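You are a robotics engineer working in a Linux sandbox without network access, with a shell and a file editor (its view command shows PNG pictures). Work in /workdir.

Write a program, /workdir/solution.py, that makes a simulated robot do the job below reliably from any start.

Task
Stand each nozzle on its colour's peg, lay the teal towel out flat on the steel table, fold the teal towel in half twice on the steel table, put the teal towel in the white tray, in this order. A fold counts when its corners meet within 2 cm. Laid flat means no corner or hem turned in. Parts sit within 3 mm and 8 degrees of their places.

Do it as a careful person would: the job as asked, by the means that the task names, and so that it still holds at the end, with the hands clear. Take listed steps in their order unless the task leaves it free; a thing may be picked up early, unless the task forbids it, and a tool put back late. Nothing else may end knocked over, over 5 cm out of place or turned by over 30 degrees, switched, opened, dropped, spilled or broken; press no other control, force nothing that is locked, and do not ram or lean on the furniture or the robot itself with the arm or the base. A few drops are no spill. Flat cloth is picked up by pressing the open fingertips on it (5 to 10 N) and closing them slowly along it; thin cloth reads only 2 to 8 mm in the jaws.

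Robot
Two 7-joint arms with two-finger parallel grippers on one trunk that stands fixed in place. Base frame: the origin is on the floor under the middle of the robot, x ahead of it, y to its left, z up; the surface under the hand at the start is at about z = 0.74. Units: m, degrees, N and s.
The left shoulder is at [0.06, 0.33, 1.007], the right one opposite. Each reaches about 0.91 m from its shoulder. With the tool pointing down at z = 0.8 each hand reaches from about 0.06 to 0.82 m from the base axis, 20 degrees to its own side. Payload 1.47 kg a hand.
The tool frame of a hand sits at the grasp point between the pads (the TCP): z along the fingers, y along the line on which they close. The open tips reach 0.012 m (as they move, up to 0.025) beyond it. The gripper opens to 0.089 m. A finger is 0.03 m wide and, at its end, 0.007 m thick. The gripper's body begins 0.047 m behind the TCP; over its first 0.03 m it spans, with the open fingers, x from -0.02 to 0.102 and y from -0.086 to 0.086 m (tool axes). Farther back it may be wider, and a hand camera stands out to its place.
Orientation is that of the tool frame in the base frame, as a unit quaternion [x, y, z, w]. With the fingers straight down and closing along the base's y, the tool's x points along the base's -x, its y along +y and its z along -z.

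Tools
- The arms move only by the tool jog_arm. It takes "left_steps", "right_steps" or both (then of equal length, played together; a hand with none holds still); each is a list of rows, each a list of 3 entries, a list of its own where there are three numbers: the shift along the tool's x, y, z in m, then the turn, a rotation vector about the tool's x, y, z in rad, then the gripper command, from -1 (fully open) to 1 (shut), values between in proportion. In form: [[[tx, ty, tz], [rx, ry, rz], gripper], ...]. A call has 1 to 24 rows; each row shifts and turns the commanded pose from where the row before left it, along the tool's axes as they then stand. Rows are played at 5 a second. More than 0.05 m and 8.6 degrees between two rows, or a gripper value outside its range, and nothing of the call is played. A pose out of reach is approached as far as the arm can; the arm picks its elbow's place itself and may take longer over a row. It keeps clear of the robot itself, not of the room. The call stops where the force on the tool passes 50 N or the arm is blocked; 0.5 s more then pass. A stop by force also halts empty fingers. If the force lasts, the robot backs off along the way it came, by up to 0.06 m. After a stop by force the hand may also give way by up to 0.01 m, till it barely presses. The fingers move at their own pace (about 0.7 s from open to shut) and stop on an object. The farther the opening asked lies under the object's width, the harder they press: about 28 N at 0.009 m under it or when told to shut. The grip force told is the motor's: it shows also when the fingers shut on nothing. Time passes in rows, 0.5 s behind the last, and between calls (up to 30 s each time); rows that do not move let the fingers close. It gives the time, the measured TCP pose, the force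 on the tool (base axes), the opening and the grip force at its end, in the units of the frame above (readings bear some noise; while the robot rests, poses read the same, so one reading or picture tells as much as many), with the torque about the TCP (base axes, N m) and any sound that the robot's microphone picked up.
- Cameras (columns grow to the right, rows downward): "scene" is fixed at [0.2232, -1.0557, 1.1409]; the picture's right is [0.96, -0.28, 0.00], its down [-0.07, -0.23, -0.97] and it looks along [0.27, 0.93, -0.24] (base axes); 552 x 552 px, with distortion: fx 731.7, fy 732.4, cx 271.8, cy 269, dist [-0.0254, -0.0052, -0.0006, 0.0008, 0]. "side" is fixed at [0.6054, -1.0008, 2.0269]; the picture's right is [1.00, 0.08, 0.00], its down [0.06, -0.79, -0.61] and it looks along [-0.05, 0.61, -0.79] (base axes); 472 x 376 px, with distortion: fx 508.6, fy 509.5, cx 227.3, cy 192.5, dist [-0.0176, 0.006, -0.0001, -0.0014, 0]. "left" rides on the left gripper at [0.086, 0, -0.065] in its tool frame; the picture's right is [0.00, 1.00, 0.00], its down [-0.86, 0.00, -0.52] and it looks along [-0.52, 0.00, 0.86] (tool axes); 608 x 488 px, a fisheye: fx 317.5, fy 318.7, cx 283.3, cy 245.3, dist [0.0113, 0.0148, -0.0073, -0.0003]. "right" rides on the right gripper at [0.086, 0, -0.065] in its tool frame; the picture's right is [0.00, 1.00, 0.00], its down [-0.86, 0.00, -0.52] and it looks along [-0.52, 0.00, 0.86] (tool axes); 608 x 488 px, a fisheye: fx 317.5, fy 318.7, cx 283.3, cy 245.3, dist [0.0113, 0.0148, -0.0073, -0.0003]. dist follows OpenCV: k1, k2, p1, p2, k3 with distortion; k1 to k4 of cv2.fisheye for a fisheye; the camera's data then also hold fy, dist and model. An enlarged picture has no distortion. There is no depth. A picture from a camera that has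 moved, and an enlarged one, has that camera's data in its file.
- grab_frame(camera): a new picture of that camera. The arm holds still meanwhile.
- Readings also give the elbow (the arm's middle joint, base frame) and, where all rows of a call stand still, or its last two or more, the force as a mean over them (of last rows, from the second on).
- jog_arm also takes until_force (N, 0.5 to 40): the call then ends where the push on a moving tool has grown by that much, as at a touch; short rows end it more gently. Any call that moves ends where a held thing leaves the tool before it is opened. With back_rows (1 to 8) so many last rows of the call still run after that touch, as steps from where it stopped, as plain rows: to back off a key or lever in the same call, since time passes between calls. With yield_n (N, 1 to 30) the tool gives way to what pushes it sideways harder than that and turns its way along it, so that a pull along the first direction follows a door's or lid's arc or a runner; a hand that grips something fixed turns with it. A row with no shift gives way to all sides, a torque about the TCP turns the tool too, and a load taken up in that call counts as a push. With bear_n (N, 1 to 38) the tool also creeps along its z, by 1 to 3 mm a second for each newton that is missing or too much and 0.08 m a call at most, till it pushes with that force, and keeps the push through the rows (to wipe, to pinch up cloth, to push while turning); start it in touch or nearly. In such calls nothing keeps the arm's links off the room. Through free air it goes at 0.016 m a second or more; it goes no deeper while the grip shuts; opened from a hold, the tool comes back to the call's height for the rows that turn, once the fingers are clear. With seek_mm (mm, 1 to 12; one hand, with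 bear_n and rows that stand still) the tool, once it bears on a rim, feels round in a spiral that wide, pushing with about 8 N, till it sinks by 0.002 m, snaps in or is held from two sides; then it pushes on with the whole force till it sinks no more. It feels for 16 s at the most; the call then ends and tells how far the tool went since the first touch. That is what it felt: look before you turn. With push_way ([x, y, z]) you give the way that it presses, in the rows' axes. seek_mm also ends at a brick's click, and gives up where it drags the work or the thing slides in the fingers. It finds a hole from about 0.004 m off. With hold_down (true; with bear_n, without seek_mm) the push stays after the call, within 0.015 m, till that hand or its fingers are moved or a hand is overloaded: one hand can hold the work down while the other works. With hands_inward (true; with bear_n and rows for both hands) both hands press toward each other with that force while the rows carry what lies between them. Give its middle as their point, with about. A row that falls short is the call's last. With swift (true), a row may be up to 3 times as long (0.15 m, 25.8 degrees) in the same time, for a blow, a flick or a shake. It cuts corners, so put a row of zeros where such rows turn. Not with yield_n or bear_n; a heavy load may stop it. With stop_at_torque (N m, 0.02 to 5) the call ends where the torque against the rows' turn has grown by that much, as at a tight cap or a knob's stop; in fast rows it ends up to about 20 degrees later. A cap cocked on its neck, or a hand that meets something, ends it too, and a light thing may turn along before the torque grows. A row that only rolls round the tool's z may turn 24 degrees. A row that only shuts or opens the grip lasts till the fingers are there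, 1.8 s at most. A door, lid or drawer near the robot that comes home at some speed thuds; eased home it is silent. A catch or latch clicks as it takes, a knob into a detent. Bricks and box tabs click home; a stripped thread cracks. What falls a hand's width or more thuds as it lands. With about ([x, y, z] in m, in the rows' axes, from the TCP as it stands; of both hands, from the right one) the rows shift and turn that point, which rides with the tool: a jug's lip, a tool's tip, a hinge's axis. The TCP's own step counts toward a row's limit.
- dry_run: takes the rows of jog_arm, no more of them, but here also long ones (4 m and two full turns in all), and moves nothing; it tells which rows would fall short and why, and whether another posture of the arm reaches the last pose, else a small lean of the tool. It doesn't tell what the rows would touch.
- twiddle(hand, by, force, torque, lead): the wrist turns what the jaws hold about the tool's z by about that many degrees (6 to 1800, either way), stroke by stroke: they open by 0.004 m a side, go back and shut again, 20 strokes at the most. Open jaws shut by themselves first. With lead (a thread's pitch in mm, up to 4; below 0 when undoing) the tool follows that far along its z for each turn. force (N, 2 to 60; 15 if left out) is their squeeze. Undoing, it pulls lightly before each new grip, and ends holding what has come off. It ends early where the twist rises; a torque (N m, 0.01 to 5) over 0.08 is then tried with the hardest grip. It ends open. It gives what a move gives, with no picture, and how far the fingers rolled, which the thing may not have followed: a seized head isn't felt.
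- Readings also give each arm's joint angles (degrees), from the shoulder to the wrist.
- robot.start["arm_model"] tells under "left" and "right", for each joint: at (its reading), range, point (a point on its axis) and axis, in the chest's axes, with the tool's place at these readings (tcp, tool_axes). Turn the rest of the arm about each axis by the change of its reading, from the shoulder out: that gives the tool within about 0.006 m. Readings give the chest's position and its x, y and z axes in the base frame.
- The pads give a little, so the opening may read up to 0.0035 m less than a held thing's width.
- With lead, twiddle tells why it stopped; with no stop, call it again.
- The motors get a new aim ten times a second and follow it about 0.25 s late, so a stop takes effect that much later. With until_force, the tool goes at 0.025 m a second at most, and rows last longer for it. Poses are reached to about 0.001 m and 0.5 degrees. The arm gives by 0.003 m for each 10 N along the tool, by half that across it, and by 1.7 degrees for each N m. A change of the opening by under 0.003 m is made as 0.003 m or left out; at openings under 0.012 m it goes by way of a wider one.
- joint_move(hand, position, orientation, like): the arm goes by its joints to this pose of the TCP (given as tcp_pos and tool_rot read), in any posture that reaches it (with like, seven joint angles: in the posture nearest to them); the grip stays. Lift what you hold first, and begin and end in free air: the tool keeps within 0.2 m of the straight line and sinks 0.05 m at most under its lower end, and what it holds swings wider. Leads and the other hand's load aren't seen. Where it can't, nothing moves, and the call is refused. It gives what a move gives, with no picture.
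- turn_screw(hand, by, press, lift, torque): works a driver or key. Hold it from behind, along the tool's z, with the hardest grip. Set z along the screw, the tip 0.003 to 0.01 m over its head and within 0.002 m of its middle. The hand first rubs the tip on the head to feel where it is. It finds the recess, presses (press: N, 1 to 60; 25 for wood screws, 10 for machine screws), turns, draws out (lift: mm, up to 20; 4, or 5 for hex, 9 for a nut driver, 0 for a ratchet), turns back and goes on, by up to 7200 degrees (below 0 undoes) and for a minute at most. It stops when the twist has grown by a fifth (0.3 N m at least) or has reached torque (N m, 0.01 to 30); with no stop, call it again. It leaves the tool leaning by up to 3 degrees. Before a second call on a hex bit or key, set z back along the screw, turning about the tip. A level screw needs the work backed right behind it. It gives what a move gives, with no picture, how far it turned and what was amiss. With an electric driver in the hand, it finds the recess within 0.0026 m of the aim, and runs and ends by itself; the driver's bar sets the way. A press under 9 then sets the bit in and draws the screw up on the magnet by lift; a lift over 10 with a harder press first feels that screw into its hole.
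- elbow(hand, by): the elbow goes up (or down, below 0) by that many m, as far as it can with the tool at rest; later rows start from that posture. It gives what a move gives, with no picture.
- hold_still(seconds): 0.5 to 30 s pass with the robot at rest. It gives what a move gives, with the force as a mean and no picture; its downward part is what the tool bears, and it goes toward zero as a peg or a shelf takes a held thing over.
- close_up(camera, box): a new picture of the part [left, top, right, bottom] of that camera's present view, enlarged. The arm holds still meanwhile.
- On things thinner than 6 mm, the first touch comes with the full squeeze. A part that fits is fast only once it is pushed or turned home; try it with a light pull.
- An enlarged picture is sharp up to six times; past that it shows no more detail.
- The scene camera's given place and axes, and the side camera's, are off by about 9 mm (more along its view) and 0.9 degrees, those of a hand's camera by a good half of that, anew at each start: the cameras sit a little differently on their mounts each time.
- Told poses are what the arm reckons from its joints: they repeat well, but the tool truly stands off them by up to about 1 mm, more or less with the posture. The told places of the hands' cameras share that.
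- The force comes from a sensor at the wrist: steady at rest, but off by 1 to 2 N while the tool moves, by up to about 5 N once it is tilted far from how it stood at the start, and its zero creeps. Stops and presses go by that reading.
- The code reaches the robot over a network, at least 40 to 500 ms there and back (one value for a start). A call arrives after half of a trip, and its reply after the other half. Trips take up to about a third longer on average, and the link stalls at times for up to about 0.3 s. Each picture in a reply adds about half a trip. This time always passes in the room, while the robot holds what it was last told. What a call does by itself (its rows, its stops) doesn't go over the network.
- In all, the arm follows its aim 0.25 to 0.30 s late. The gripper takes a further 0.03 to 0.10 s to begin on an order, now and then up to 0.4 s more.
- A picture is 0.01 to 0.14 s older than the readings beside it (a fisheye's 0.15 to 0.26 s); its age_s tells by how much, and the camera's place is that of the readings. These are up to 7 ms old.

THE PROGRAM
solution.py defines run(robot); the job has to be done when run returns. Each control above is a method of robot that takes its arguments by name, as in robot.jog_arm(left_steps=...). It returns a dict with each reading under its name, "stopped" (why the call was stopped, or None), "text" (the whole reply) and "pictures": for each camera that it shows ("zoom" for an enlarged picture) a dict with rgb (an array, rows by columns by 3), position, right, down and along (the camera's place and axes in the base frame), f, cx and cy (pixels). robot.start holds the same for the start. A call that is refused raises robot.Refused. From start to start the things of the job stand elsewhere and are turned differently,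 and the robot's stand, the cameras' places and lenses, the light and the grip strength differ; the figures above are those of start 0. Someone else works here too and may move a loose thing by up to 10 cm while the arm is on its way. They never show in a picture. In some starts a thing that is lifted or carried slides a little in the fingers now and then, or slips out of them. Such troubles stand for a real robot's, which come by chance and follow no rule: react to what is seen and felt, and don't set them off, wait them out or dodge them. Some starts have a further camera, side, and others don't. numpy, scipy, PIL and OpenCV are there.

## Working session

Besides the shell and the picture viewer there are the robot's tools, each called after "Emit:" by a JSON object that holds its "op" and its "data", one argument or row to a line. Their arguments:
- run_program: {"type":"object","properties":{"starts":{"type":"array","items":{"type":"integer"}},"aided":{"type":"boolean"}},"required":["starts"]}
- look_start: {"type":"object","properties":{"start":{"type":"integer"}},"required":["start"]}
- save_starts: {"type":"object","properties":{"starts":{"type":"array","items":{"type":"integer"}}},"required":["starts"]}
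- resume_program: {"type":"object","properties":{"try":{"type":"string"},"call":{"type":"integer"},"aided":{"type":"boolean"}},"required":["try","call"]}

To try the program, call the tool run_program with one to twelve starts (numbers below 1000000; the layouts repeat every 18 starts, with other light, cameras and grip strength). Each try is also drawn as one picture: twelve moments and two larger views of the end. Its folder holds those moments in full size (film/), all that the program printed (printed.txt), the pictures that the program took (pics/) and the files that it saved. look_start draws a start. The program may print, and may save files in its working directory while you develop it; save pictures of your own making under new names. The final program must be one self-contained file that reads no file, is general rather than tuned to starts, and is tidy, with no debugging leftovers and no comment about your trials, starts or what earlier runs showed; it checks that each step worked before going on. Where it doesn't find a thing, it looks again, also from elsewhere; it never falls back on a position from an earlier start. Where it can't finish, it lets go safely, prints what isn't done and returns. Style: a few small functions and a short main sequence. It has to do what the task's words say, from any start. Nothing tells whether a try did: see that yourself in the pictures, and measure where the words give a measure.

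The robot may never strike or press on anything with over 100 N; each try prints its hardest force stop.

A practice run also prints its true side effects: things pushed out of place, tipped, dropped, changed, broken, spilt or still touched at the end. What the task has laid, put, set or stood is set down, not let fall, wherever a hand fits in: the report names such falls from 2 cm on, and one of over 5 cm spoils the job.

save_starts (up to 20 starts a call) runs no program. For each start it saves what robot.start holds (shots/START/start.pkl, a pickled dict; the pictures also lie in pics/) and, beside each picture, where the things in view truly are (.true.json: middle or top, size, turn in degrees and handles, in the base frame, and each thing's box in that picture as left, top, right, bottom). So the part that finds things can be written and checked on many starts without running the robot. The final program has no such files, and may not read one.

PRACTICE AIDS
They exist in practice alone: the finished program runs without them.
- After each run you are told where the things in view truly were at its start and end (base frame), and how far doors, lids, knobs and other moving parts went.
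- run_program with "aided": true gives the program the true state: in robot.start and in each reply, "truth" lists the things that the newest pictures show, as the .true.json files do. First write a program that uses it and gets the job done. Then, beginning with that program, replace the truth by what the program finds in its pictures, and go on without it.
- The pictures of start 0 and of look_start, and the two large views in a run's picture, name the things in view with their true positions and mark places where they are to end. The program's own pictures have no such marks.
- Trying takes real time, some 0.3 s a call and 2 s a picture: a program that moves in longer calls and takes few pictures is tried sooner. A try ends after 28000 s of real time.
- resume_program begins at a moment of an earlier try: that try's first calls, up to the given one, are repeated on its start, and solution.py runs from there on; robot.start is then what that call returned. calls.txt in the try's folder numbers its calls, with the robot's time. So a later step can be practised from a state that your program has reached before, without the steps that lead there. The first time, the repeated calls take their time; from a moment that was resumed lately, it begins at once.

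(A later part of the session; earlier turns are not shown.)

View /workdir/pics/v.png

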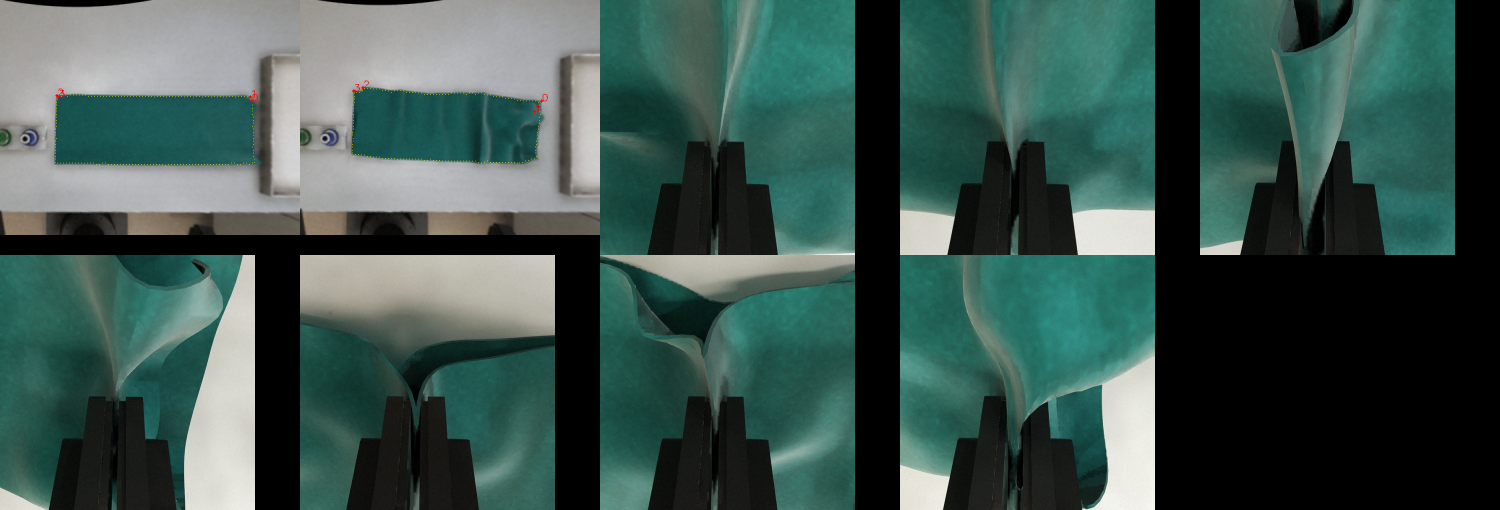

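```bash
cd /workdir/dev; ls /workdir/runs | tail -3; sed -n '12,21p;39,48p' ../runs/013_start48/trace.txt | sed 's/ e\[[^]]*\]//g' | cut -c1-260
```

```text
011_start53
012_start48
013_start48
12 jog_arm t=396.9 w=70 {left_steps:2 right_steps:2} l:[0.5425,0.1155,0.7814] F[-0.1,0.1,-0.3] g0.0023/27.6 q[9.3,27.2,15.4,114.8,-11.3,39.3,121.7] r:[0.5421,-0.2342,0.7816] F[-0.2,-1.5,-0.2] g0.0023/27.9 q[-2.6,21.5,14.0,123.4,-9.1,36.0,107.7]
13 jog_arm t=400.7 w=92 {left_steps:11 right_steps:11} l:[0.6763,0.1031,0.9] F[-0.1,0.1,0.1] g0.0023/28.3 q[11.9,42.0,13.2,68.7,-9.5,70.3,114.9] r:[0.6774,-0.2466,0.8993] F[0.0,-1.4,-0.1] g0.0023/28.0 q[-1.2,33.7,12.0,82.2,-7.6,64.9,102.0]
14 joint_move t=402.3 w=101 {hand:left position:[0.6775,0.1031,0.9] like:[29.4964,42.379,-14.7961,68.4185,10.5262,70.4723,104.8985] orientation:[-0.7071,-0.7071,0.,-0.]} l:[0.6766,0.1026,0.9002] F[-0.1,0.0,-0.2] g0.0023/28.3 q[29.2,42.2,-14.3,68.5,10.2,70.5,10
15 jog_arm t=407.6 w=141 {left_steps:17 right_steps:17} l:[0.4933,0.1031,0.7846] F[0.0,0.9,-1.6] g0.0023/28.1 q[90.3,32.3,-59.6,146.5,-20.8,-13.2,153.7] r:[0.4929,-0.2471,0.7842] F[-0.2,-1.4,0.0] g0.0023/27.7 q[76.8,40.8,-73.9,153.6,-48.8,-37.4,162.2]
16 jog_arm t=408.8 w=147 {left_steps:1 right_steps:1} l:[0.4933,0.103,0.7847] F[0.0,0.8,-1.4] g0.0156/0.0 q[90.3,32.3,-59.6,146.5,-20.8,-13.2,153.7] r:[0.4928,-0.247,0.7842] F[-0.3,-1.5,-0.1] g0.0156/0.1 q[76.9,40.8,-73.9,153.6,-48.8,-37.4,162.2]
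17 jog_arm t=411.6 w=156 {left_steps:6 right_steps:6} l:[0.4542,0.1028,0.8544] F[-0.1,1.1,-1.7] g0.0156/0.0 q[128.9,22.0,-94.2,153.7,-18.5,-0.4,148.6] r:[0.4534,-0.247,0.8542] F[-0.5,-1.7,-0.5] g0.0156/0.0 q[127.3,18.3,-125.1,162.3,-58.7,-13.9,157.2]
18 joint_move t=413.5 w=160 {hand:left position:[0.4525,0.1031,0.855] like:[129.3868,26.509,-85.2668,153.2237,28.0813,0.393,112.3608] orientation:[-0.6744,-0.6744,-0.2126,-0.2126]} l:[0.452,0.1022,0.8554] F[-0.5,0.6,-1.8] g0.0156/0.1 q[129.6,26.9,-85.1,153.1,2
19 jog_arm t=418.3 w=169 {left_steps:5 right_steps:5 swift:True} l:[0.4984,0.0882,1.0498] F[-0.3,0.6,-1.4] g0.0885/0.0 q[151.3,19.6,-127.6,122.0,19.0,50.0,15.2] r:[0.4979,-0.2114,1.0495] F[-0.2,-1.2,-0.3] g0.0889/0.0 q[147.4,27.7,-140.2,129.9,28.4,53.6,-6.4]
20 grab_frame t=418.3 w=173 {camera:left}  T[[0.612,-0.267,0.741],[0.62,-0.264,0.741],[0.623,0.123,0.745],[0.62,0.12,0.741]] 0.51
21 grab_frame t=418.3 w=176 {camera:right}  T[[0.612,-0.267,0.741],[0.62,-0.264,0.741],[0.623,0.123,0.745],[0.62,0.12,0.741]] 0.51
39 jog_arm t=453.2 w=328 {right_steps:2} r:[0.5235,-0.0344,0.7667] F[0.0,-1.7,1.1] g0.0402/0.0 q[158.3,-58.8,-113.7,104.9,-62.2,62.2,69.8]
40 jog_arm t=454.2 w=334 {right_steps:1} r:[0.5247,-0.0342,0.8045] F[0.1,-1.6,0.0] g0.0402/0.1 q[156.7,-55.8,-110.0,104.6,-58.8,65.3,68.4]
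41 jog_arm t=455.5 w=336 {right_steps:2} r:[0.5535,-0.1144,0.799] F[-0.3,-1.6,-0.1] g0.0698/0.0 q[146.0,-55.5,-109.6,107.3,-59.0,64.3,60.2]
42 jog_arm t=458.2 w=344 {right_steps:2 until_force:4} r:[0.5539,-0.113,0.761] F[-0.3,-1.6,0.9] g0.0706/0.2 q[148.3,-58.5,-113.7,107.2,-62.6,61.2,61.8] STOP stopped in row 2 (right hand): the force on the tool changed by as much as was asked; the commanded pos
43 jog_arm t=459.8 w=353 {right_steps:1} r:[0.5543,-0.113,0.7606] F[-1.1,-2.1,7.8] g0.0698/2.1 q[148.2,-58.5,-113.8,107.3,-63.0,60.9,62.0]
44 jog_arm t=462.5 w=371 {right_steps:3 bear_n:7.8} r:[0.5543,-0.1123,0.7678] F[-0.6,-1.4,9.1] g0.009/27.5 q[147.7,-57.9,-113.0,107.5,-62.3,61.2,61.6]
45 jog_arm t=463.5 w=378 {right_steps:1} r:[0.5534,-0.1139,0.7877] F[0.2,-1.5,0.2] g0.0059/21.6 q[146.5,-56.1,-110.8,107.7,-60.3,63.1,60.9]
46 close_up t=463.5 w=381 {camera:right box:[183,180,383,380]} 
47 jog_arm t=464.8 w=389 {right_steps:1} r:[0.5546,-0.1128,0.7677] F[0.1,-2.3,8.3] g0.0062/23.8 q[147.8,-57.9,-113.1,107.4,-62.3,61.4,61.7]
48 jog_arm t=467.7 w=409 {right_steps:2} r:[0.5542,-0.113,0.7684] F[0.2,-1.5,0.1] g0.0706/0.0 q[147.7,-57.8,-112.9,107.4,-62.2,61.4,61.6]
```

```bash
cd /workdir/dev; ls -la; wc -l p*.py e*.py; cat p0_head.py p1_view.py p2_rig.py
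```

```text
total 288
drwxr-xr-x 3 agent agent  4096 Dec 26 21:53 .
drwxr-xr-x 7 agent agent  4096 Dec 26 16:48 ..
-rw-r--r-- 1 agent agent  3552 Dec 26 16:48 base0.py
-rw-r--r-- 1 agent agent  4051 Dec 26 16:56 base1.py
-rw-r--r-- 1 agent agent   627 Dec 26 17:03 build.py
-rw-r--r-- 1 agent agent  2073 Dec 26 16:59 cam0.py
-rw-r--r-- 1 agent agent   458 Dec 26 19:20 crop.py
-rw-r--r-- 1 agent agent  4673 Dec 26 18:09 dbg.py
-rw-r--r-- 1 agent agent   864 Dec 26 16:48 e1.py
-rw-r--r-- 1 agent agent  2704 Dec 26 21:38 e10.py
-rw-r--r-- 1 agent agent  1131 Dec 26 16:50 e2.py
-rw-r--r-- 1 agent agent   796 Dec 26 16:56 e3.py
-rw-r--r-- 1 agent agent   454 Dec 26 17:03 e4.py
-rw-r--r-- 1 agent agent  1053 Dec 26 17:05 e5.py
-rw-r--r-- 1 agent agent   206 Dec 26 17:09 e6.py
-rw-r--r-- 1 agent agent  1326 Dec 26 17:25 e7.py
-rw-r--r-- 1 agent agent  4111 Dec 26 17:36 e8.py
-rw-r--r-- 1 agent agent  1126 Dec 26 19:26 e9.py
-rw-r--r-- 1 agent agent  3561 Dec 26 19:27 fake.py
-rw-r--r-- 1 agent agent   573 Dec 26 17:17 off.py
drwxr-xr-x 2 agent agent  4096 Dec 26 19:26 old
-rw-r--r-- 1 agent agent  1948 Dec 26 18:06 p0_head.py
-rw-r--r-- 1 agent agent  3635 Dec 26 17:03 p1_view.py
-rw-r--r-- 1 agent agent  9119 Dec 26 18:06 p2_rig.py
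-rw-r--r-- 1 agent agent  5414 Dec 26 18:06 p3_survey.py
-rw-r--r-- 1 agent agent  5597 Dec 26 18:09 p4_nozzles.py
-rw-r--r-- 1 agent agent  4887 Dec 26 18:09 p5_see.py
-rw-r--r-- 1 agent agent  5774 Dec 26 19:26 p6_cloth.py
-rw-r--r-- 1 agent agent  8142 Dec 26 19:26 p7_spread.py
-rw-r--r-- 1 agent agent  4984 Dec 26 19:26 p8_fold.py
-rw-r--r-- 1 agent agent  2312 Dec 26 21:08 r0.py
-rw-r--r-- 1 agent agent  1174 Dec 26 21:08 rs.py
-rw-r--r-- 1 agent agent   556 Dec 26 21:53 show.py
-rw-r--r-- 1 agent agent  1226 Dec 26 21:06 sm.py
-rw-r--r-- 1 agent agent 59192 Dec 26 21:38 sol.py
-rw-r--r-- 1 agent agent   776 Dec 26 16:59 t1.py
-rw-r--r-- 1 agent agent  1363 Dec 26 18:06 t10.py
-rw-r--r-- 1 agent agent   717 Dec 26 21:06 t11.py
-rw-r--r-- 1 agent agent  1156 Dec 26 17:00 t2.py
-rw-r--r-- 1 agent agent  1903 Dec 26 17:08 t3.py
-rw-r--r-- 1 agent agent   843 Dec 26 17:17 t4.py
-rw-r--r-- 1 agent agent  1053 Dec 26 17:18 t5.py
-rw-r--r-- 1 agent agent   583 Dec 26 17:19 t6.py
-rw-r--r-- 1 agent agent  1197 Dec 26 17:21 t7.py
-rw-r--r-- 1 agent agent  1050 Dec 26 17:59 t8.py
-rw-r--r-- 1 agent agent   831 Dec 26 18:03 t9.py
-rw-r--r-- 1 agent agent   259 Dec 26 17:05 tr.py
-rw-r--r-- 1 agent agent   746 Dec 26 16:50 view.py
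   57 p0_head.py
   72 p1_view.py
  185 p2_rig.py
  105 p3_survey.py
  110 p4_nozzles.py
   91 p5_see.py
  118 p6_cloth.py
  158 p7_spread.py
  111 p8_fold.py
   18 e1.py
   45 e10.py
   27 e2.py
   12 e3.py
    9 e4.py
   12 e5.py
    6 e6.py
   34 e7.py
   76 e8.py
   26 e9.py
 1272 total
"""Nozzles onto their pegs, then the towel: spread, folded twice and put in the tray.

Lengths are in m and angles in degrees, in the robot's base frame.
"""
import itertools
import time
from collections import namedtuple

import cv2
import numpy as np
from scipy import ndimage
from scipy.optimize import least_squares
from scipy.spatial.transform import Rotation

HANDS = ("left", "right")
SIDE = {"left": 1, "right": -1}
SHOULDER = {hand: np.array([0.06, 0.33 * SIDE[hand], 1.007]) for hand in HANDS}
TABLE = 0.74                    # height of the table top
OPEN = 0.089                    # widest opening of a gripper
TIPS = 0.025                    # nearly shut fingertips reach this far beyond the TCP
WALL_GAP = 0.015                # at least this much lies between the table's left edge and the wall
OTHER = {"left": "right", "right": "left"}
HOME = {hand: np.array([0.46, 0.26 * SIDE[hand], 1.02, 180 * SIDE[hand], 0, 0, OPEN]) for hand in HANDS}

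HUES = {"red": (2, 14), "yellow": (42, 12), "green": (127, 25), "blue": (225, 18), "teal": (179, 24)}
COLOURS = ("red", "yellow", "green", "blue")
DISC_Z, DISC_RADIUS, PEG_HEIGHT = TABLE + 0.010, 0.017, 0.030
BODY_RADIUS, BODY_LENGTH, BODY_MIDDLE = 0.011, 0.025, 0.0215    # a nozzle's coloured part
LENGTH, WIDTH = 0.385, 0.27     # the towel
TRAY = np.array([0.266, 0.236])  # the middle line of the tray's rim
RIM_Z = TABLE + 0.024


class Unfinished(Exception):
    """A step cannot be completed."""


def unit(vector):
    return np.asarray(vector, float) / (np.linalg.norm(vector, axis=-1, keepdims=True) + 1e-12)


def heading(degrees):
    return np.stack([np.cos(np.radians(degrees)), np.sin(np.radians(degrees))], -1)


def bearing(vector):
    return np.degrees(np.arctan2(vector[..., 1], vector[..., 0]))


def wrapped(degrees, period=360):
    return (degrees + period / 2) % period - period / 2


def distance(a, b):
    return np.linalg.norm(np.asarray(a) - b, axis=-1)


# ---------------------------------------------------------------- pictures

class View:
    """A hand camera's picture; `fix` (shift, turn, in the camera's axes) corrects its told pose."""

    def __init__(self, picture, fix):
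        self.picture = picture
        told = np.array([picture["right"], picture["down"], picture["along"]])
        self.axes = Rotation.from_rotvec(fix[3:]).as_matrix() @ told
        self.origin = picture["position"] + fix[:3] @ told
        self.focal = np.array([picture["f"], picture.get("fy", picture["f"])])
        self.centre = np.array([picture["cx"], picture["cy"]])
        self.fisheye = picture["dist"] if picture.get("model") == "fisheye" else None
        self._balanced = None

    def bend(self, angle):
        if self.fisheye is None:
            return np.tan(angle)
        return angle * np.polyval([*self.fisheye[::-1], 1], angle ** 2)

    def project(self, points):
        local = (np.asarray(points) - self.origin) @ self.axes.T
        angle = np.arctan2(np.linalg.norm(local[..., :2], axis=-1, keepdims=True), local[..., 2:])
        return unit(local[..., :2]) * self.bend(np.minimum(angle, 1.45)) * self.focal + self.centre

    def rays(self, pixels):
        flat = (np.asarray(pixels, float) - self.centre) / self.focal
        angles = np.linspace(0, 1.45, 1500)
        angle = np.interp(np.linalg.norm(flat, axis=-1, keepdims=True), self.bend(angles), angles)
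        return np.concatenate([unit(flat) * np.sin(angle), np.cos(angle)], -1) @ self.axes

    def on_plane(self, pixels, z):
        rays = self.rays(pixels)
        return (self.origin + rays * (z - self.origin[2]) / np.minimum(rays[..., 2:], -0.01))[..., :2]

    def sample(self, image, points, z):
        """What `image` shows at these (x, y) places on the level z."""
        pixels = self.project(np.concatenate([points, np.full_like(points[..., :1], z)], -1)).astype(np.float32)
        return cv2.remap(image, pixels[..., 0], pixels[..., 1], cv2.INTER_LINEAR)

    @property
    def balanced(self):
        """The picture with the grey of the room scaled to (1, 1, 1)."""
        if self._balanced is None:
            image = cv2.GaussianBlur(self.picture["rgb"].astype(np.float32), (0, 0), 0.7)
            pixels = image.reshape(-1, 3)[::7]
            value = pixels.max(1)
            grey = (value > np.percentile(value, 60)) & (pixels.min(1) > 0.7 * value)
            self._balanced = image / (np.median(pixels[grey], 0) if grey.any() else value.mean()).astype(np.float32)
        return self._balanced

    def mask(self, colour):
        hue, saturation, value = cv2.split(cv2.cvtColor(self.balanced, cv2.COLOR_RGB2HSV))
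        middle, spread = HUES[colour]
        near = np.abs((hue - middle + 180) % 360 - 180) < spread
        vivid = saturation > (0.42 if colour in ("red", "yellow") else 0.28)
        return (near & vivid & (saturation * value > 0.07)).astype(np.uint8)

    def blobs(self, colour, z, least=3e-5):
        """Patches of a colour, as (place, area, outline in pixels), taken to lie on the level z."""
        found = []
        for outline in cv2.findContours(self.mask(colour), cv2.RETR_EXTERNAL, cv2.CHAIN_APPROX_NONE)[0]:
            if cv2.contourArea(outline) < 12:
                continue
            pixels = outline[:, 0].astype(float)
            moments = cv2.moments(cv2.convexHull((self.on_plane(pixels, z) * 1000).astype(np.float32)))
            area = moments["m00"] * 1e-6
            if least < area < 3e-3:
                found.append((np.array([moments["m10"], moments["m01"]]) / moments["m00"] / 1000, area, pixels))
        return found


# ---------------------------------------------------------------- arms

def attitude(yaw, lean):
    """Fingers down, turned by `yaw` (0: camera toward the robot), the tips swung by `lean` (x, y)."""
    return (Rotation.from_rotvec([lean[1], -lean[0], 0], degrees=True)
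            * Rotation.from_euler("z", yaw, degrees=True) * Rotation.from_quat([0, 1, 0, 0]))


def reaching_lean(hand, point):
    """The least outward lean of the fingers with which the arm reaches a point with some bend to spare."""
    offset = np.asarray(point) - SHOULDER[hand]
    for tilt in range(0, 46):
        cos, sin = heading(tilt)
        if np.hypot(np.hypot(*offset[:2]) - 0.25 * sin - 0.076 * cos, offset[2] + 0.25 * cos - 0.076 * sin) < 0.625:
            break
    return tilt * unit(offset[:2])


class Arm:
    """An arm's kinematics, to foresee what it reaches and where its elbow goes."""

    def __init__(self, model, chest):
        self.at, self.range = np.array(model["at"]), np.array(model["range"])
        self.axes, self.points = np.array(model["axis"]), np.array(model["point"]) + chest
        self.tcp, self.tool = np.array(model["tcp"]) + chest, np.array(model["tool_axes"]).T

    def chain(self, joints):
        """The joints' points and axes, the TCP and the tool's axes at these joint angles."""
        turns = Rotation.from_rotvec(self.axes * (joints - self.at)[:, None], degrees=True).as_matrix()
        turn, shift, points, axes = np.eye(3), np.zeros(3), [], []
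        for point, axis, own in zip(self.points, self.axes, turns):
            points.append(turn @ point + shift)
            axes.append(turn @ axis)
            shift, turn = shift + turn @ (point - own @ point), turn @ own
        return np.array(points), np.array(axes), turn @ self.tcp + shift, turn @ self.tool

    def settle(self, joints, pose, swivel=0.0):
        """The least change of the joints that reaches a pose, after `swivel` degrees of self-motion."""
        goal = attitude(pose[3], pose[4:6]).as_matrix()
        for step in range(3):
            points, axes, tcp, tool = self.chain(joints)
            jacobian = np.c_[np.cross(axes, tcp - points), axes].T
            error = np.r_[pose[:3] - tcp, Rotation.from_matrix(goal @ tool.T).as_rotvec()]
            joints = joints + np.degrees(np.linalg.lstsq(jacobian, error, rcond=1e-3)[0])
            if swivel and not step:
                free = np.linalg.svd(jacobian)[2][-1]
                joints = joints + swivel * free * np.sign(free[0] - free[2])
        return joints

    def sweep(self, joints, track):
        """How far to the left the elbow's housing gets along a track; inf if a joint nears its limit."""
        widest = -np.inf
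        for pose in track:
            joints = self.settle(joints, pose)
            points, axes = self.chain(joints)[:2]
            widest = max(widest, points[3, 1] + 0.13 * max(axes[3, 1], 0.45))
            if np.any(np.abs(joints - self.range.mean(1)) > np.ptp(self.range, axis=1) / 2 - 2):
                return np.inf
        return widest


class Rig:
    """Both arms, driven by absolute poses [x, y, z, yaw, lean x, lean y, opening]."""

    def __init__(self, robot):
        self.robot = robot
        self.reading = dict(robot.start)
        self.fix = {hand: np.zeros(6) for hand in HANDS}
        self.left_arm = Arm(robot.start["arm_model"]["left"], robot.start["chest position"])
        self.wall = 0.49                    # until it is seen: as near as leaves room for the arm
        self.aim = {}
        for hand in HANDS:
            yaw = SIDE[hand] * (self.reading[hand + "_joint angles"][6] + 170)
            gap = 0 if self.reading[hand + "_grasp_force"] > 5 else self.width(hand)
            self.aim[hand] = np.array([0, 0, 0, yaw, 0, 0, gap])
            self.sync(hand)

    def call(self, control, **arguments):
        reply = getattr(self.robot, control)(**arguments)
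        self.reading.update(reply)
        return reply

    def place(self, hand):
        return np.array(self.reading[hand + "_tcp_pos"])

    def force(self, hand):
        return np.array(self.reading[hand + "_wrist_force"])

    def width(self, hand):
        return self.reading[hand + "_grip_width"]

    def look(self, hand):
        time.sleep(0.35)                    # a picture is older than its readings: let the arm come to rest
        return View(self.call("grab_frame", camera=hand)["pictures"][hand], self.fix[hand])

    def sync(self, hand):
        """Take the measured pose as the commanded one."""
        measured = Rotation.from_quat(self.reading[hand + "_tool_rot"])
        along = measured.apply([0, 0, 1])
        lean = unit(along[:2]) * np.degrees(np.arctan2(np.hypot(*along[:2]), -along[2]))
        last = self.aim[hand][3]
        yaw = last - (attitude(last, lean).inv() * measured).as_rotvec(degrees=True)[2]
        self.aim[hand] = np.r_[self.place(hand), yaw, lean, self.aim[hand][6]]

    def pose(self, hand, at=(), z=None, yaw=None, lean=None, gap=None):
        """The present pose with the given parts changed."""
        pose = self.aim[hand].copy()
        pose[:len(at)] = at
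        for part, value in ((2, z), (3, yaw), (slice(4, 6), lean), (6, gap)):
            if value is not None:
                pose[part] = value
        return pose

    def reaching(self, hand, point, yaw=None, gap=None):
        return self.pose(hand, point, yaw=yaw, lean=reaching_lean(hand, point), gap=gap)

    def rows(self, hand, track):
        rows = []
        for a, b in zip([self.aim[hand], *track], track):
            back = attitude(a[3], a[4:6]).inv()
            rows.append([back.apply(b[:3] - a[:3]).round(6).tolist(),
                         (back * attitude(b[3], b[4:6])).as_rotvec().round(6).tolist(),
                         float(np.clip(1 - 2 * b[6] / OPEN, -1, 1))])
        return rows

    def tuck_elbow(self, track):
        """Swivel the left elbow beforehand if the track would swing it against the wall."""
        here, now = self.aim["left"], np.array(self.reading["left_joint angles"])
        widest = self.left_arm.sweep(now, track)
        if widest < self.wall - 0.012 or distance(here[:3], np.array(track)[:, :3]).max() < 0.02:
            return
        options = [(widest, now)]
        for swivel in (-10, 10):
            joints = now
            for count in range(1, 8):
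                joints = self.left_arm.settle(joints, here, swivel)
                widest = self.left_arm.sweep(joints, [here, *track])
                options.append((max(widest, self.wall - 0.05) + 0.0015 * count, joints))
                if widest < self.wall - 0.05:
                    break
        best = min(options, key=lambda option: option[0])[1]
        note("  tuck", options[0][0], min(o[0] for o in options), now, best.round())  #D
        if best is not now:
            try:
                self.call("joint_move", hand="left", position=here[:3].tolist(), like=best.tolist(),
                          orientation=attitude(here[3], here[4:6]).as_quat().tolist())
            except self.robot.Refused:
                return
            self.sync("left")

    def play(self, tracks, **options):
        """Play one pose a row; tells whether the hands went all the way."""
        arrived = True
        for first in range(0, len(next(iter(tracks.values()))), 24):
            part = {hand: track[first:first + 24] for hand, track in tracks.items()}
            if "left" in part:
                self.tuck_elbow(part["left"])
            reply = self.call("jog_arm", **{hand + "_steps": self.rows(hand, part[hand]) for hand in part}, **options)
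            for hand in part:
                self.aim[hand] = part[hand][-1].copy()
                astray = distance(self.aim[hand][:3], self.place(hand)) > (0.003 if "out of reach" in reply["text"] else 0.015)
                if astray and not reply["stopped"]: note("  MISS", hand, self.aim[hand], self.place(hand))  #D
                if reply["stopped"] or "bear_n" in options or astray:
                    self.sync(hand)
                    arrived = False
            if reply["stopped"]:
                break
        return arrived

    def move(self, ways, step=0.045, **options):
        """Go straight from pose to pose; `ways` holds equally many poses for each hand that moves."""
        turn = 22 if options.get("swift") else 8
        tracks = {hand: [self.aim[hand]] for hand in ways}
        for poses in zip(*ways.values()):
            changes = [pose - tracks[hand][-1] for hand, pose in zip(ways, poses)]
            count = max(max(np.linalg.norm(c[:3]) / step, (abs(c[3]) + np.hypot(*c[4:6])) / turn) for c in changes)
            count = max(1, int(np.ceil(count - 1e-6)))
            for hand, pose in zip(ways, poses):
                tracks[hand] += list(np.linspace(tracks[hand][-1], pose, count + 1)[1:])
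        return self.play({hand: track[1:] for hand, track in tracks.items()}, **options)

    def go(self, hand, at=(), z=None, yaw=None, lean=None, gap=None, **options):
        return self.move({hand: [self.pose(hand, at, z, yaw, lean, gap)]}, **options)
```

```bash
cd /workdir/dev; cat p3_survey.py p4_nozzles.py
```

```text
# ---------------------------------------------------------------- survey

def disc_centre(view, outline):
    points = view.on_plane(outline, DISC_Z)
    fit = least_squares(lambda p: distance(points, p[:2]) - p[2], [*points.mean(0), DISC_RADIUS],
                        loss="cauchy", f_scale=0.0004, x_scale=0.001)
    on_circle = np.mean(np.abs(fit.fun) < 0.0012)
    return fit.x[:2] if on_circle > 0.6 and abs(fit.x[2] - DISC_RADIUS) < 0.002 else None


def find_pegs(view):
    """The four discs, one of each colour, in an evenly spaced row; None if they are not all seen."""
    discs = [[centre for _, _, outline in view.blobs(colour, DISC_Z, 5e-4)
              if (centre := disc_centre(view, outline)) is not None] for colour in COLOURS]
    for row in itertools.product(*discs):
        row = np.array(row)
        steps = np.diff(row[np.argsort(row[:, np.ptp(row, axis=0).argmax()])], axis=0)
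        if distance(steps, steps.mean(0)).max() < 0.005 and 0.04 < np.linalg.norm(steps.mean(0)) < 0.08:
            return row
    return None


def calibrate(rig, shots, pegs):
    """Fit the hand cameras' mounting errors and the pegs' places to the discs seen in (hand, view) shots."""
    sightings = []
    for hand, view in shots:
        for index, colour in enumerate(COLOURS):
            for place, _, outline in view.blobs(colour, DISC_Z, 5e-4):
                if distance(place, pegs[index]) < 0.03 and (centre := disc_centre(view, outline)) is not None:
                    sightings.append((HANDS.index(hand), view.picture, index, view.project([*centre, DISC_Z])))

    def misfit(p):
        fixes, places = p[:12].reshape(2, 6), p[12:].reshape(4, 2)
        errors = [View(picture, fixes[hand]).on_plane(pixel, DISC_Z) - places[index]
                  for hand, picture, index, pixel in sightings]
        return np.r_[np.ravel(errors) / 0.0004, (fixes / np.repeat([0.004, 0.008], 3)).ravel(),
                     (places - pegs).ravel() / 0.03]

    fit = least_squares(misfit, np.r_[np.zeros(12), pegs.ravel()], loss="soft_l1", f_scale=2, x_scale=0.001)
    rig.fix = dict(zip(HANDS, fit.x[:12].reshape(2, 6)))
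    note("calib", len(sightings), [s[0] for s in sightings].count(1), "rms mm", np.sqrt(np.mean(fit.fun[:-20] ** 2)) * 0.4, "fix", fit.x[:12] * 1000, "pegs", fit.x[12:])  #D
    return fit.x[12:].reshape(4, 2)


def table_edge(view, start, outward):
    """How far from `start` the table ends in the direction `outward`: the sharpest long step into the dark."""
    reach = np.arange(0.06, 0.3, 0.002)
    along = np.linspace(-0.08, 0.08, 41)[:, None, None] * np.array([outward[1], -outward[0]])
    band = view.sample(view.balanced, start + reach[:, None] * outward + along, TABLE)
    level = np.log(band + 0.05)
    drop = np.median((level[:, :-4] - level[:, 4:]).max(-1) * (band[:, 4:].sum(-1) > 0), 0)
    first = np.argmax(drop > min(0.18, 0.7 * drop.max()))
    return reach[2:-2][first + drop[first:first + 5].argmax()]


class Bench:
    """The fixed things: the pegs, the table's front edge and the wall along its left edge."""

    def __init__(self, pegs, view):
        self.pegs = dict(zip(COLOURS, pegs))
        self.rack = pegs.mean(0)
        self.front = self.rack[0] - table_edge(view, self.rack, np.array([-1, 0]))
        self.wall = self.rack[1] + table_edge(view, self.rack + [0, 0.06], np.array([0, 1])) + 0.06 + WALL_GAP
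        self.middle = pegs[:, 1].min() - 0.043 - LENGTH / 2     # of the place where the towel is to be spread


def turn_cameras_outward(rig):
    """The wrists start near a joint limit, where the elbows would swing wide: turn them before going anywhere."""
    ways = {}
    for hand in HANDS:
        yaw, goal = rig.aim[hand][3], 180 * SIDE[hand]
        ways[hand] = [rig.pose(hand, yaw=yaw + 0.22 * (goal - yaw)),
                      rig.pose(hand, HOME[hand][:3], yaw=yaw + 0.5 * (goal - yaw)), HOME[hand]]
    rig.move({hand: way[:1] for hand, way in ways.items()}, swift=True)
    rig.move({hand: way[1:] for hand, way in ways.items()}, swift=True)


def survey(rig):
    """Find the pegs, and calibrate both hand cameras on them from several sides."""
    shots = [(hand, View(rig.robot.start["pictures"][hand], rig.fix[hand])) for hand in HANDS]
    turn_cameras_outward(rig)
    pegs = find_pegs(shots[0][1])
    for place in ((0.42, 0.26, 1.0), (0.55, 0.28, 0.98), (0.45, 0.12, 1.0), (0.34, 0.28, 0.98)):
        if pegs is None:
            rig.go("left", place, lean=(20, 0))
            pegs = find_pegs(rig.look("left"))
    if pegs is None:
        raise Unfinished("the pegs were not found")
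    x, y = pegs.mean(0)
    for hand, at, yaw, lean in (("left", (x, y - 0.06, 0.96), 90, (0, 0)),
                                ("left", (x + 0.01, y, 0.86), 180, (5, 0)),
                                ("left", (x - 0.06, y, 0.98), 180, (12, 0))):
        rig.go(hand, at, yaw=yaw, lean=lean, swift=True)
        shots.append((hand, rig.look(hand)))
    overview = shots[-1][1].picture
    for at, yaw, lean in (((x - 0.06, y - 0.30, 0.98), -180, (20, 20)), ((x - 0.03, y - 0.26, 0.90), -260, (5, 15))):
        rig.go("right", at, yaw=yaw, lean=lean, swift=True)
        shots.append(("right", rig.look("right")))
    rig.move({"right": [HOME["right"]]}, swift=True)
    pegs = calibrate(rig, shots, pegs)
    bench = Bench(pegs, View(overview, rig.fix["left"]))
    rig.wall = bench.wall
    return bench


# ---------------------------------------------------------------- nozzles

UP = np.array([0.0, 0.0, 1.0])
GRIP_Z = TABLE + 0.042          # TCP height at which the fingertips hold a standing nozzle's body
NOZZLE_GAP = 0.046
# Points on a hand's outline, in its tool frame: knuckles, camera, the box opposite it, wrist.
HAND_OUTLINE = np.array([[x, y, z] for x, half, z in ((-0.02, 0.07, -0.047), (0.02, 0.07, -0.047), (0.117, 0.02, -0.06),
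                                                      (-0.062, 0.03, -0.085), (-0.05, 0.05, -0.17), (0.05, 0.05, -0.17),
                                                      (-0.08, 0.08, -0.25), (0.08, 0.08, -0.25)) for y in (-half, half)])


def body_misfit(view, outline, middle, axis):
    """How far (pixels) a patch's hull lies from that of a nozzle's body, leaving out the end behind its neck."""
    across = unit(np.cross(axis, [0.3, 0.8, 0.1]))
    ring = BODY_RADIUS * heading(np.arange(0, 360, 10)) @ [across, np.cross(axis, across)]
    ends = middle + np.outer([-0.5, 0.5], axis) * BODY_LENGTH
    rims = view.project(np.vstack([ends[0] + ring, ends[1] + ring]))
    foot, neck = view.project(ends)
    ways = heading(bearing(neck - foot) + np.linspace(70, 290, 23)).T
    return (outline @ ways).max(0) + 0.3 - (rims @ ways).max(0)


def fit_standing(view, outline, base=TABLE):
    z = base + BODY_MIDDLE
    fit = least_squares(lambda p: body_misfit(view, outline, np.r_[p, z], UP), view.on_plane(outline.mean(0), z),
                        loss="soft_l1", f_scale=0.7, diff_step=1e-4)
    scale = distance(view.origin, np.r_[fit.x, z]) / view.focal[0]
    return fit.x, np.sqrt(np.mean(fit.fun ** 2)) * scale


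def find_nozzle(view, bench, colour):
    """Where the nozzle of this colour stands on the table, away from its peg; None if it is not seen so."""
    patches = [(area, outline) for place, area, outline in view.blobs(colour, TABLE + BODY_MIDDLE, 1.2e-4)
               if distance(view.on_plane(outline.mean(0), DISC_Z), bench.pegs[colour]) > 0.022
               and place[0] > bench.front - 0.02 and place[1] < bench.wall + 0.02]
    fits = [fit_standing(view, outline) for _, outline in patches]
    note("   find", colour, fits, (truth(colour) or {}).get("centre"))  #D
    fits = [fit for fit in fits if fit[1] < 0.003]
    return min(fits, key=lambda fit: fit[1])[0] if fits else None


def plan_grasp(bench, place, others):
    """The hand's (room, yaw, lean) that keeps the fingers off the neighbours and the hand off the wall."""
    plans = []
    obstacles = [(other, 0.014) for other in others] + [(peg, 0.011) for peg in bench.pegs.values()]
    for yaw, tilt in itertools.product(range(60, 271, 15), (0, 8, 16, -8, -16)):
        lean = tilt * heading(yaw)
        room = bench.wall - place[1] - attitude(yaw, lean).apply(HAND_OUTLINE)[:, 1].max()
        for other, radius in obstacles:
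            offset = np.abs(heading(np.array([yaw, yaw + 90])) @ (other - place)) - [0.015, NOZZLE_GAP / 2 + 0.014]
            room = min(room, np.linalg.norm(np.maximum(offset, 0)) + min(offset.max(), 0) - radius)
        plans.append((min(room, 0.015) - 1e-5 * abs(yaw - 180) - 2e-4 * abs(tilt), yaw, lean))
    return max(plans, key=lambda plan: plan[0])


def pick_nozzle(rig, bench, colour, place, others):
    """Look again from just above, since it may have been moved meanwhile, then grip and lift it."""
    for _ in range(4):
        _, yaw, lean = plan_grasp(bench, place, others)
        rig.go("left", (*place, GRIP_Z + 0.06), yaw=yaw, lean=lean, gap=NOZZLE_GAP, swift=True)
        seen = find_nozzle(rig.look("left"), bench, colour)
        if seen is None:
            return False
        moved, place = distance(seen, place), seen
        if moved < 0.008:
            break
    else:
        return False
    down = [rig.pose("left", (*place, GRIP_Z + 0.03)), rig.pose("left", (*place, GRIP_Z))]
    if not rig.move({"left": down}, step=0.015):
        return False
    rig.move({"left": [rig.pose("left", gap=gap) for gap in (0.032, 0.012)]})
    note("  grip", colour, place, yaw, lean, rig.width("left"), rig.force("left"))  #D
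    rig.go("left", z=GRIP_Z + 0.058, step=0.03)
    return 0.017 < rig.width("left") < 0.026


def seat_nozzle(rig, peg):
    seated = GRIP_Z + DISC_Z - TABLE
    rig.go("left", peg)
    rig.go("left", z=seated + PEG_HEIGHT + 0.006)
    rig.go("left", z=seated - 0.005, until_force=5)
    if rig.place("left")[2] > seated + 0.004:
        note("  caught", rig.place("left")[2] - seated)  #D
        rig.play({"left": [rig.pose("left")]}, bear_n=8, seek_mm=7)
    note("  seat", rig.place("left"), rig.place("left")[2] - seated, rig.force("left"), rig.width("left"))  #D
    rig.go("left", gap=0.034)
    rig.go("left", z=GRIP_Z + 0.07)


def look_at_rack(rig, bench):
    rig.go("left", (*(bench.rack - [0.06, 0]), 0.98), yaw=180, lean=(12, 0), gap=OPEN, swift=True)
    return rig.look("left")


def place_nozzles(rig, bench):
    for _ in range(8):
        view = look_at_rack(rig, bench)
        loose = {colour: place for colour in COLOURS if (place := find_nozzle(view, bench, colour)) is not None}
        if not loose:
            return
        others = {colour: [place for name, place in loose.items() if name != colour] for colour in loose}
        colour = max(loose, key=lambda name: plan_grasp(bench, loose[name], others[name])[0])
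        if pick_nozzle(rig, bench, colour, loose[colour], others[colour]):
            seat_nozzle(rig, bench.pegs[colour])
        else:
            rig.go("left", gap=NOZZLE_GAP)
            rig.go("left", z=GRIP_Z + 0.07)
```

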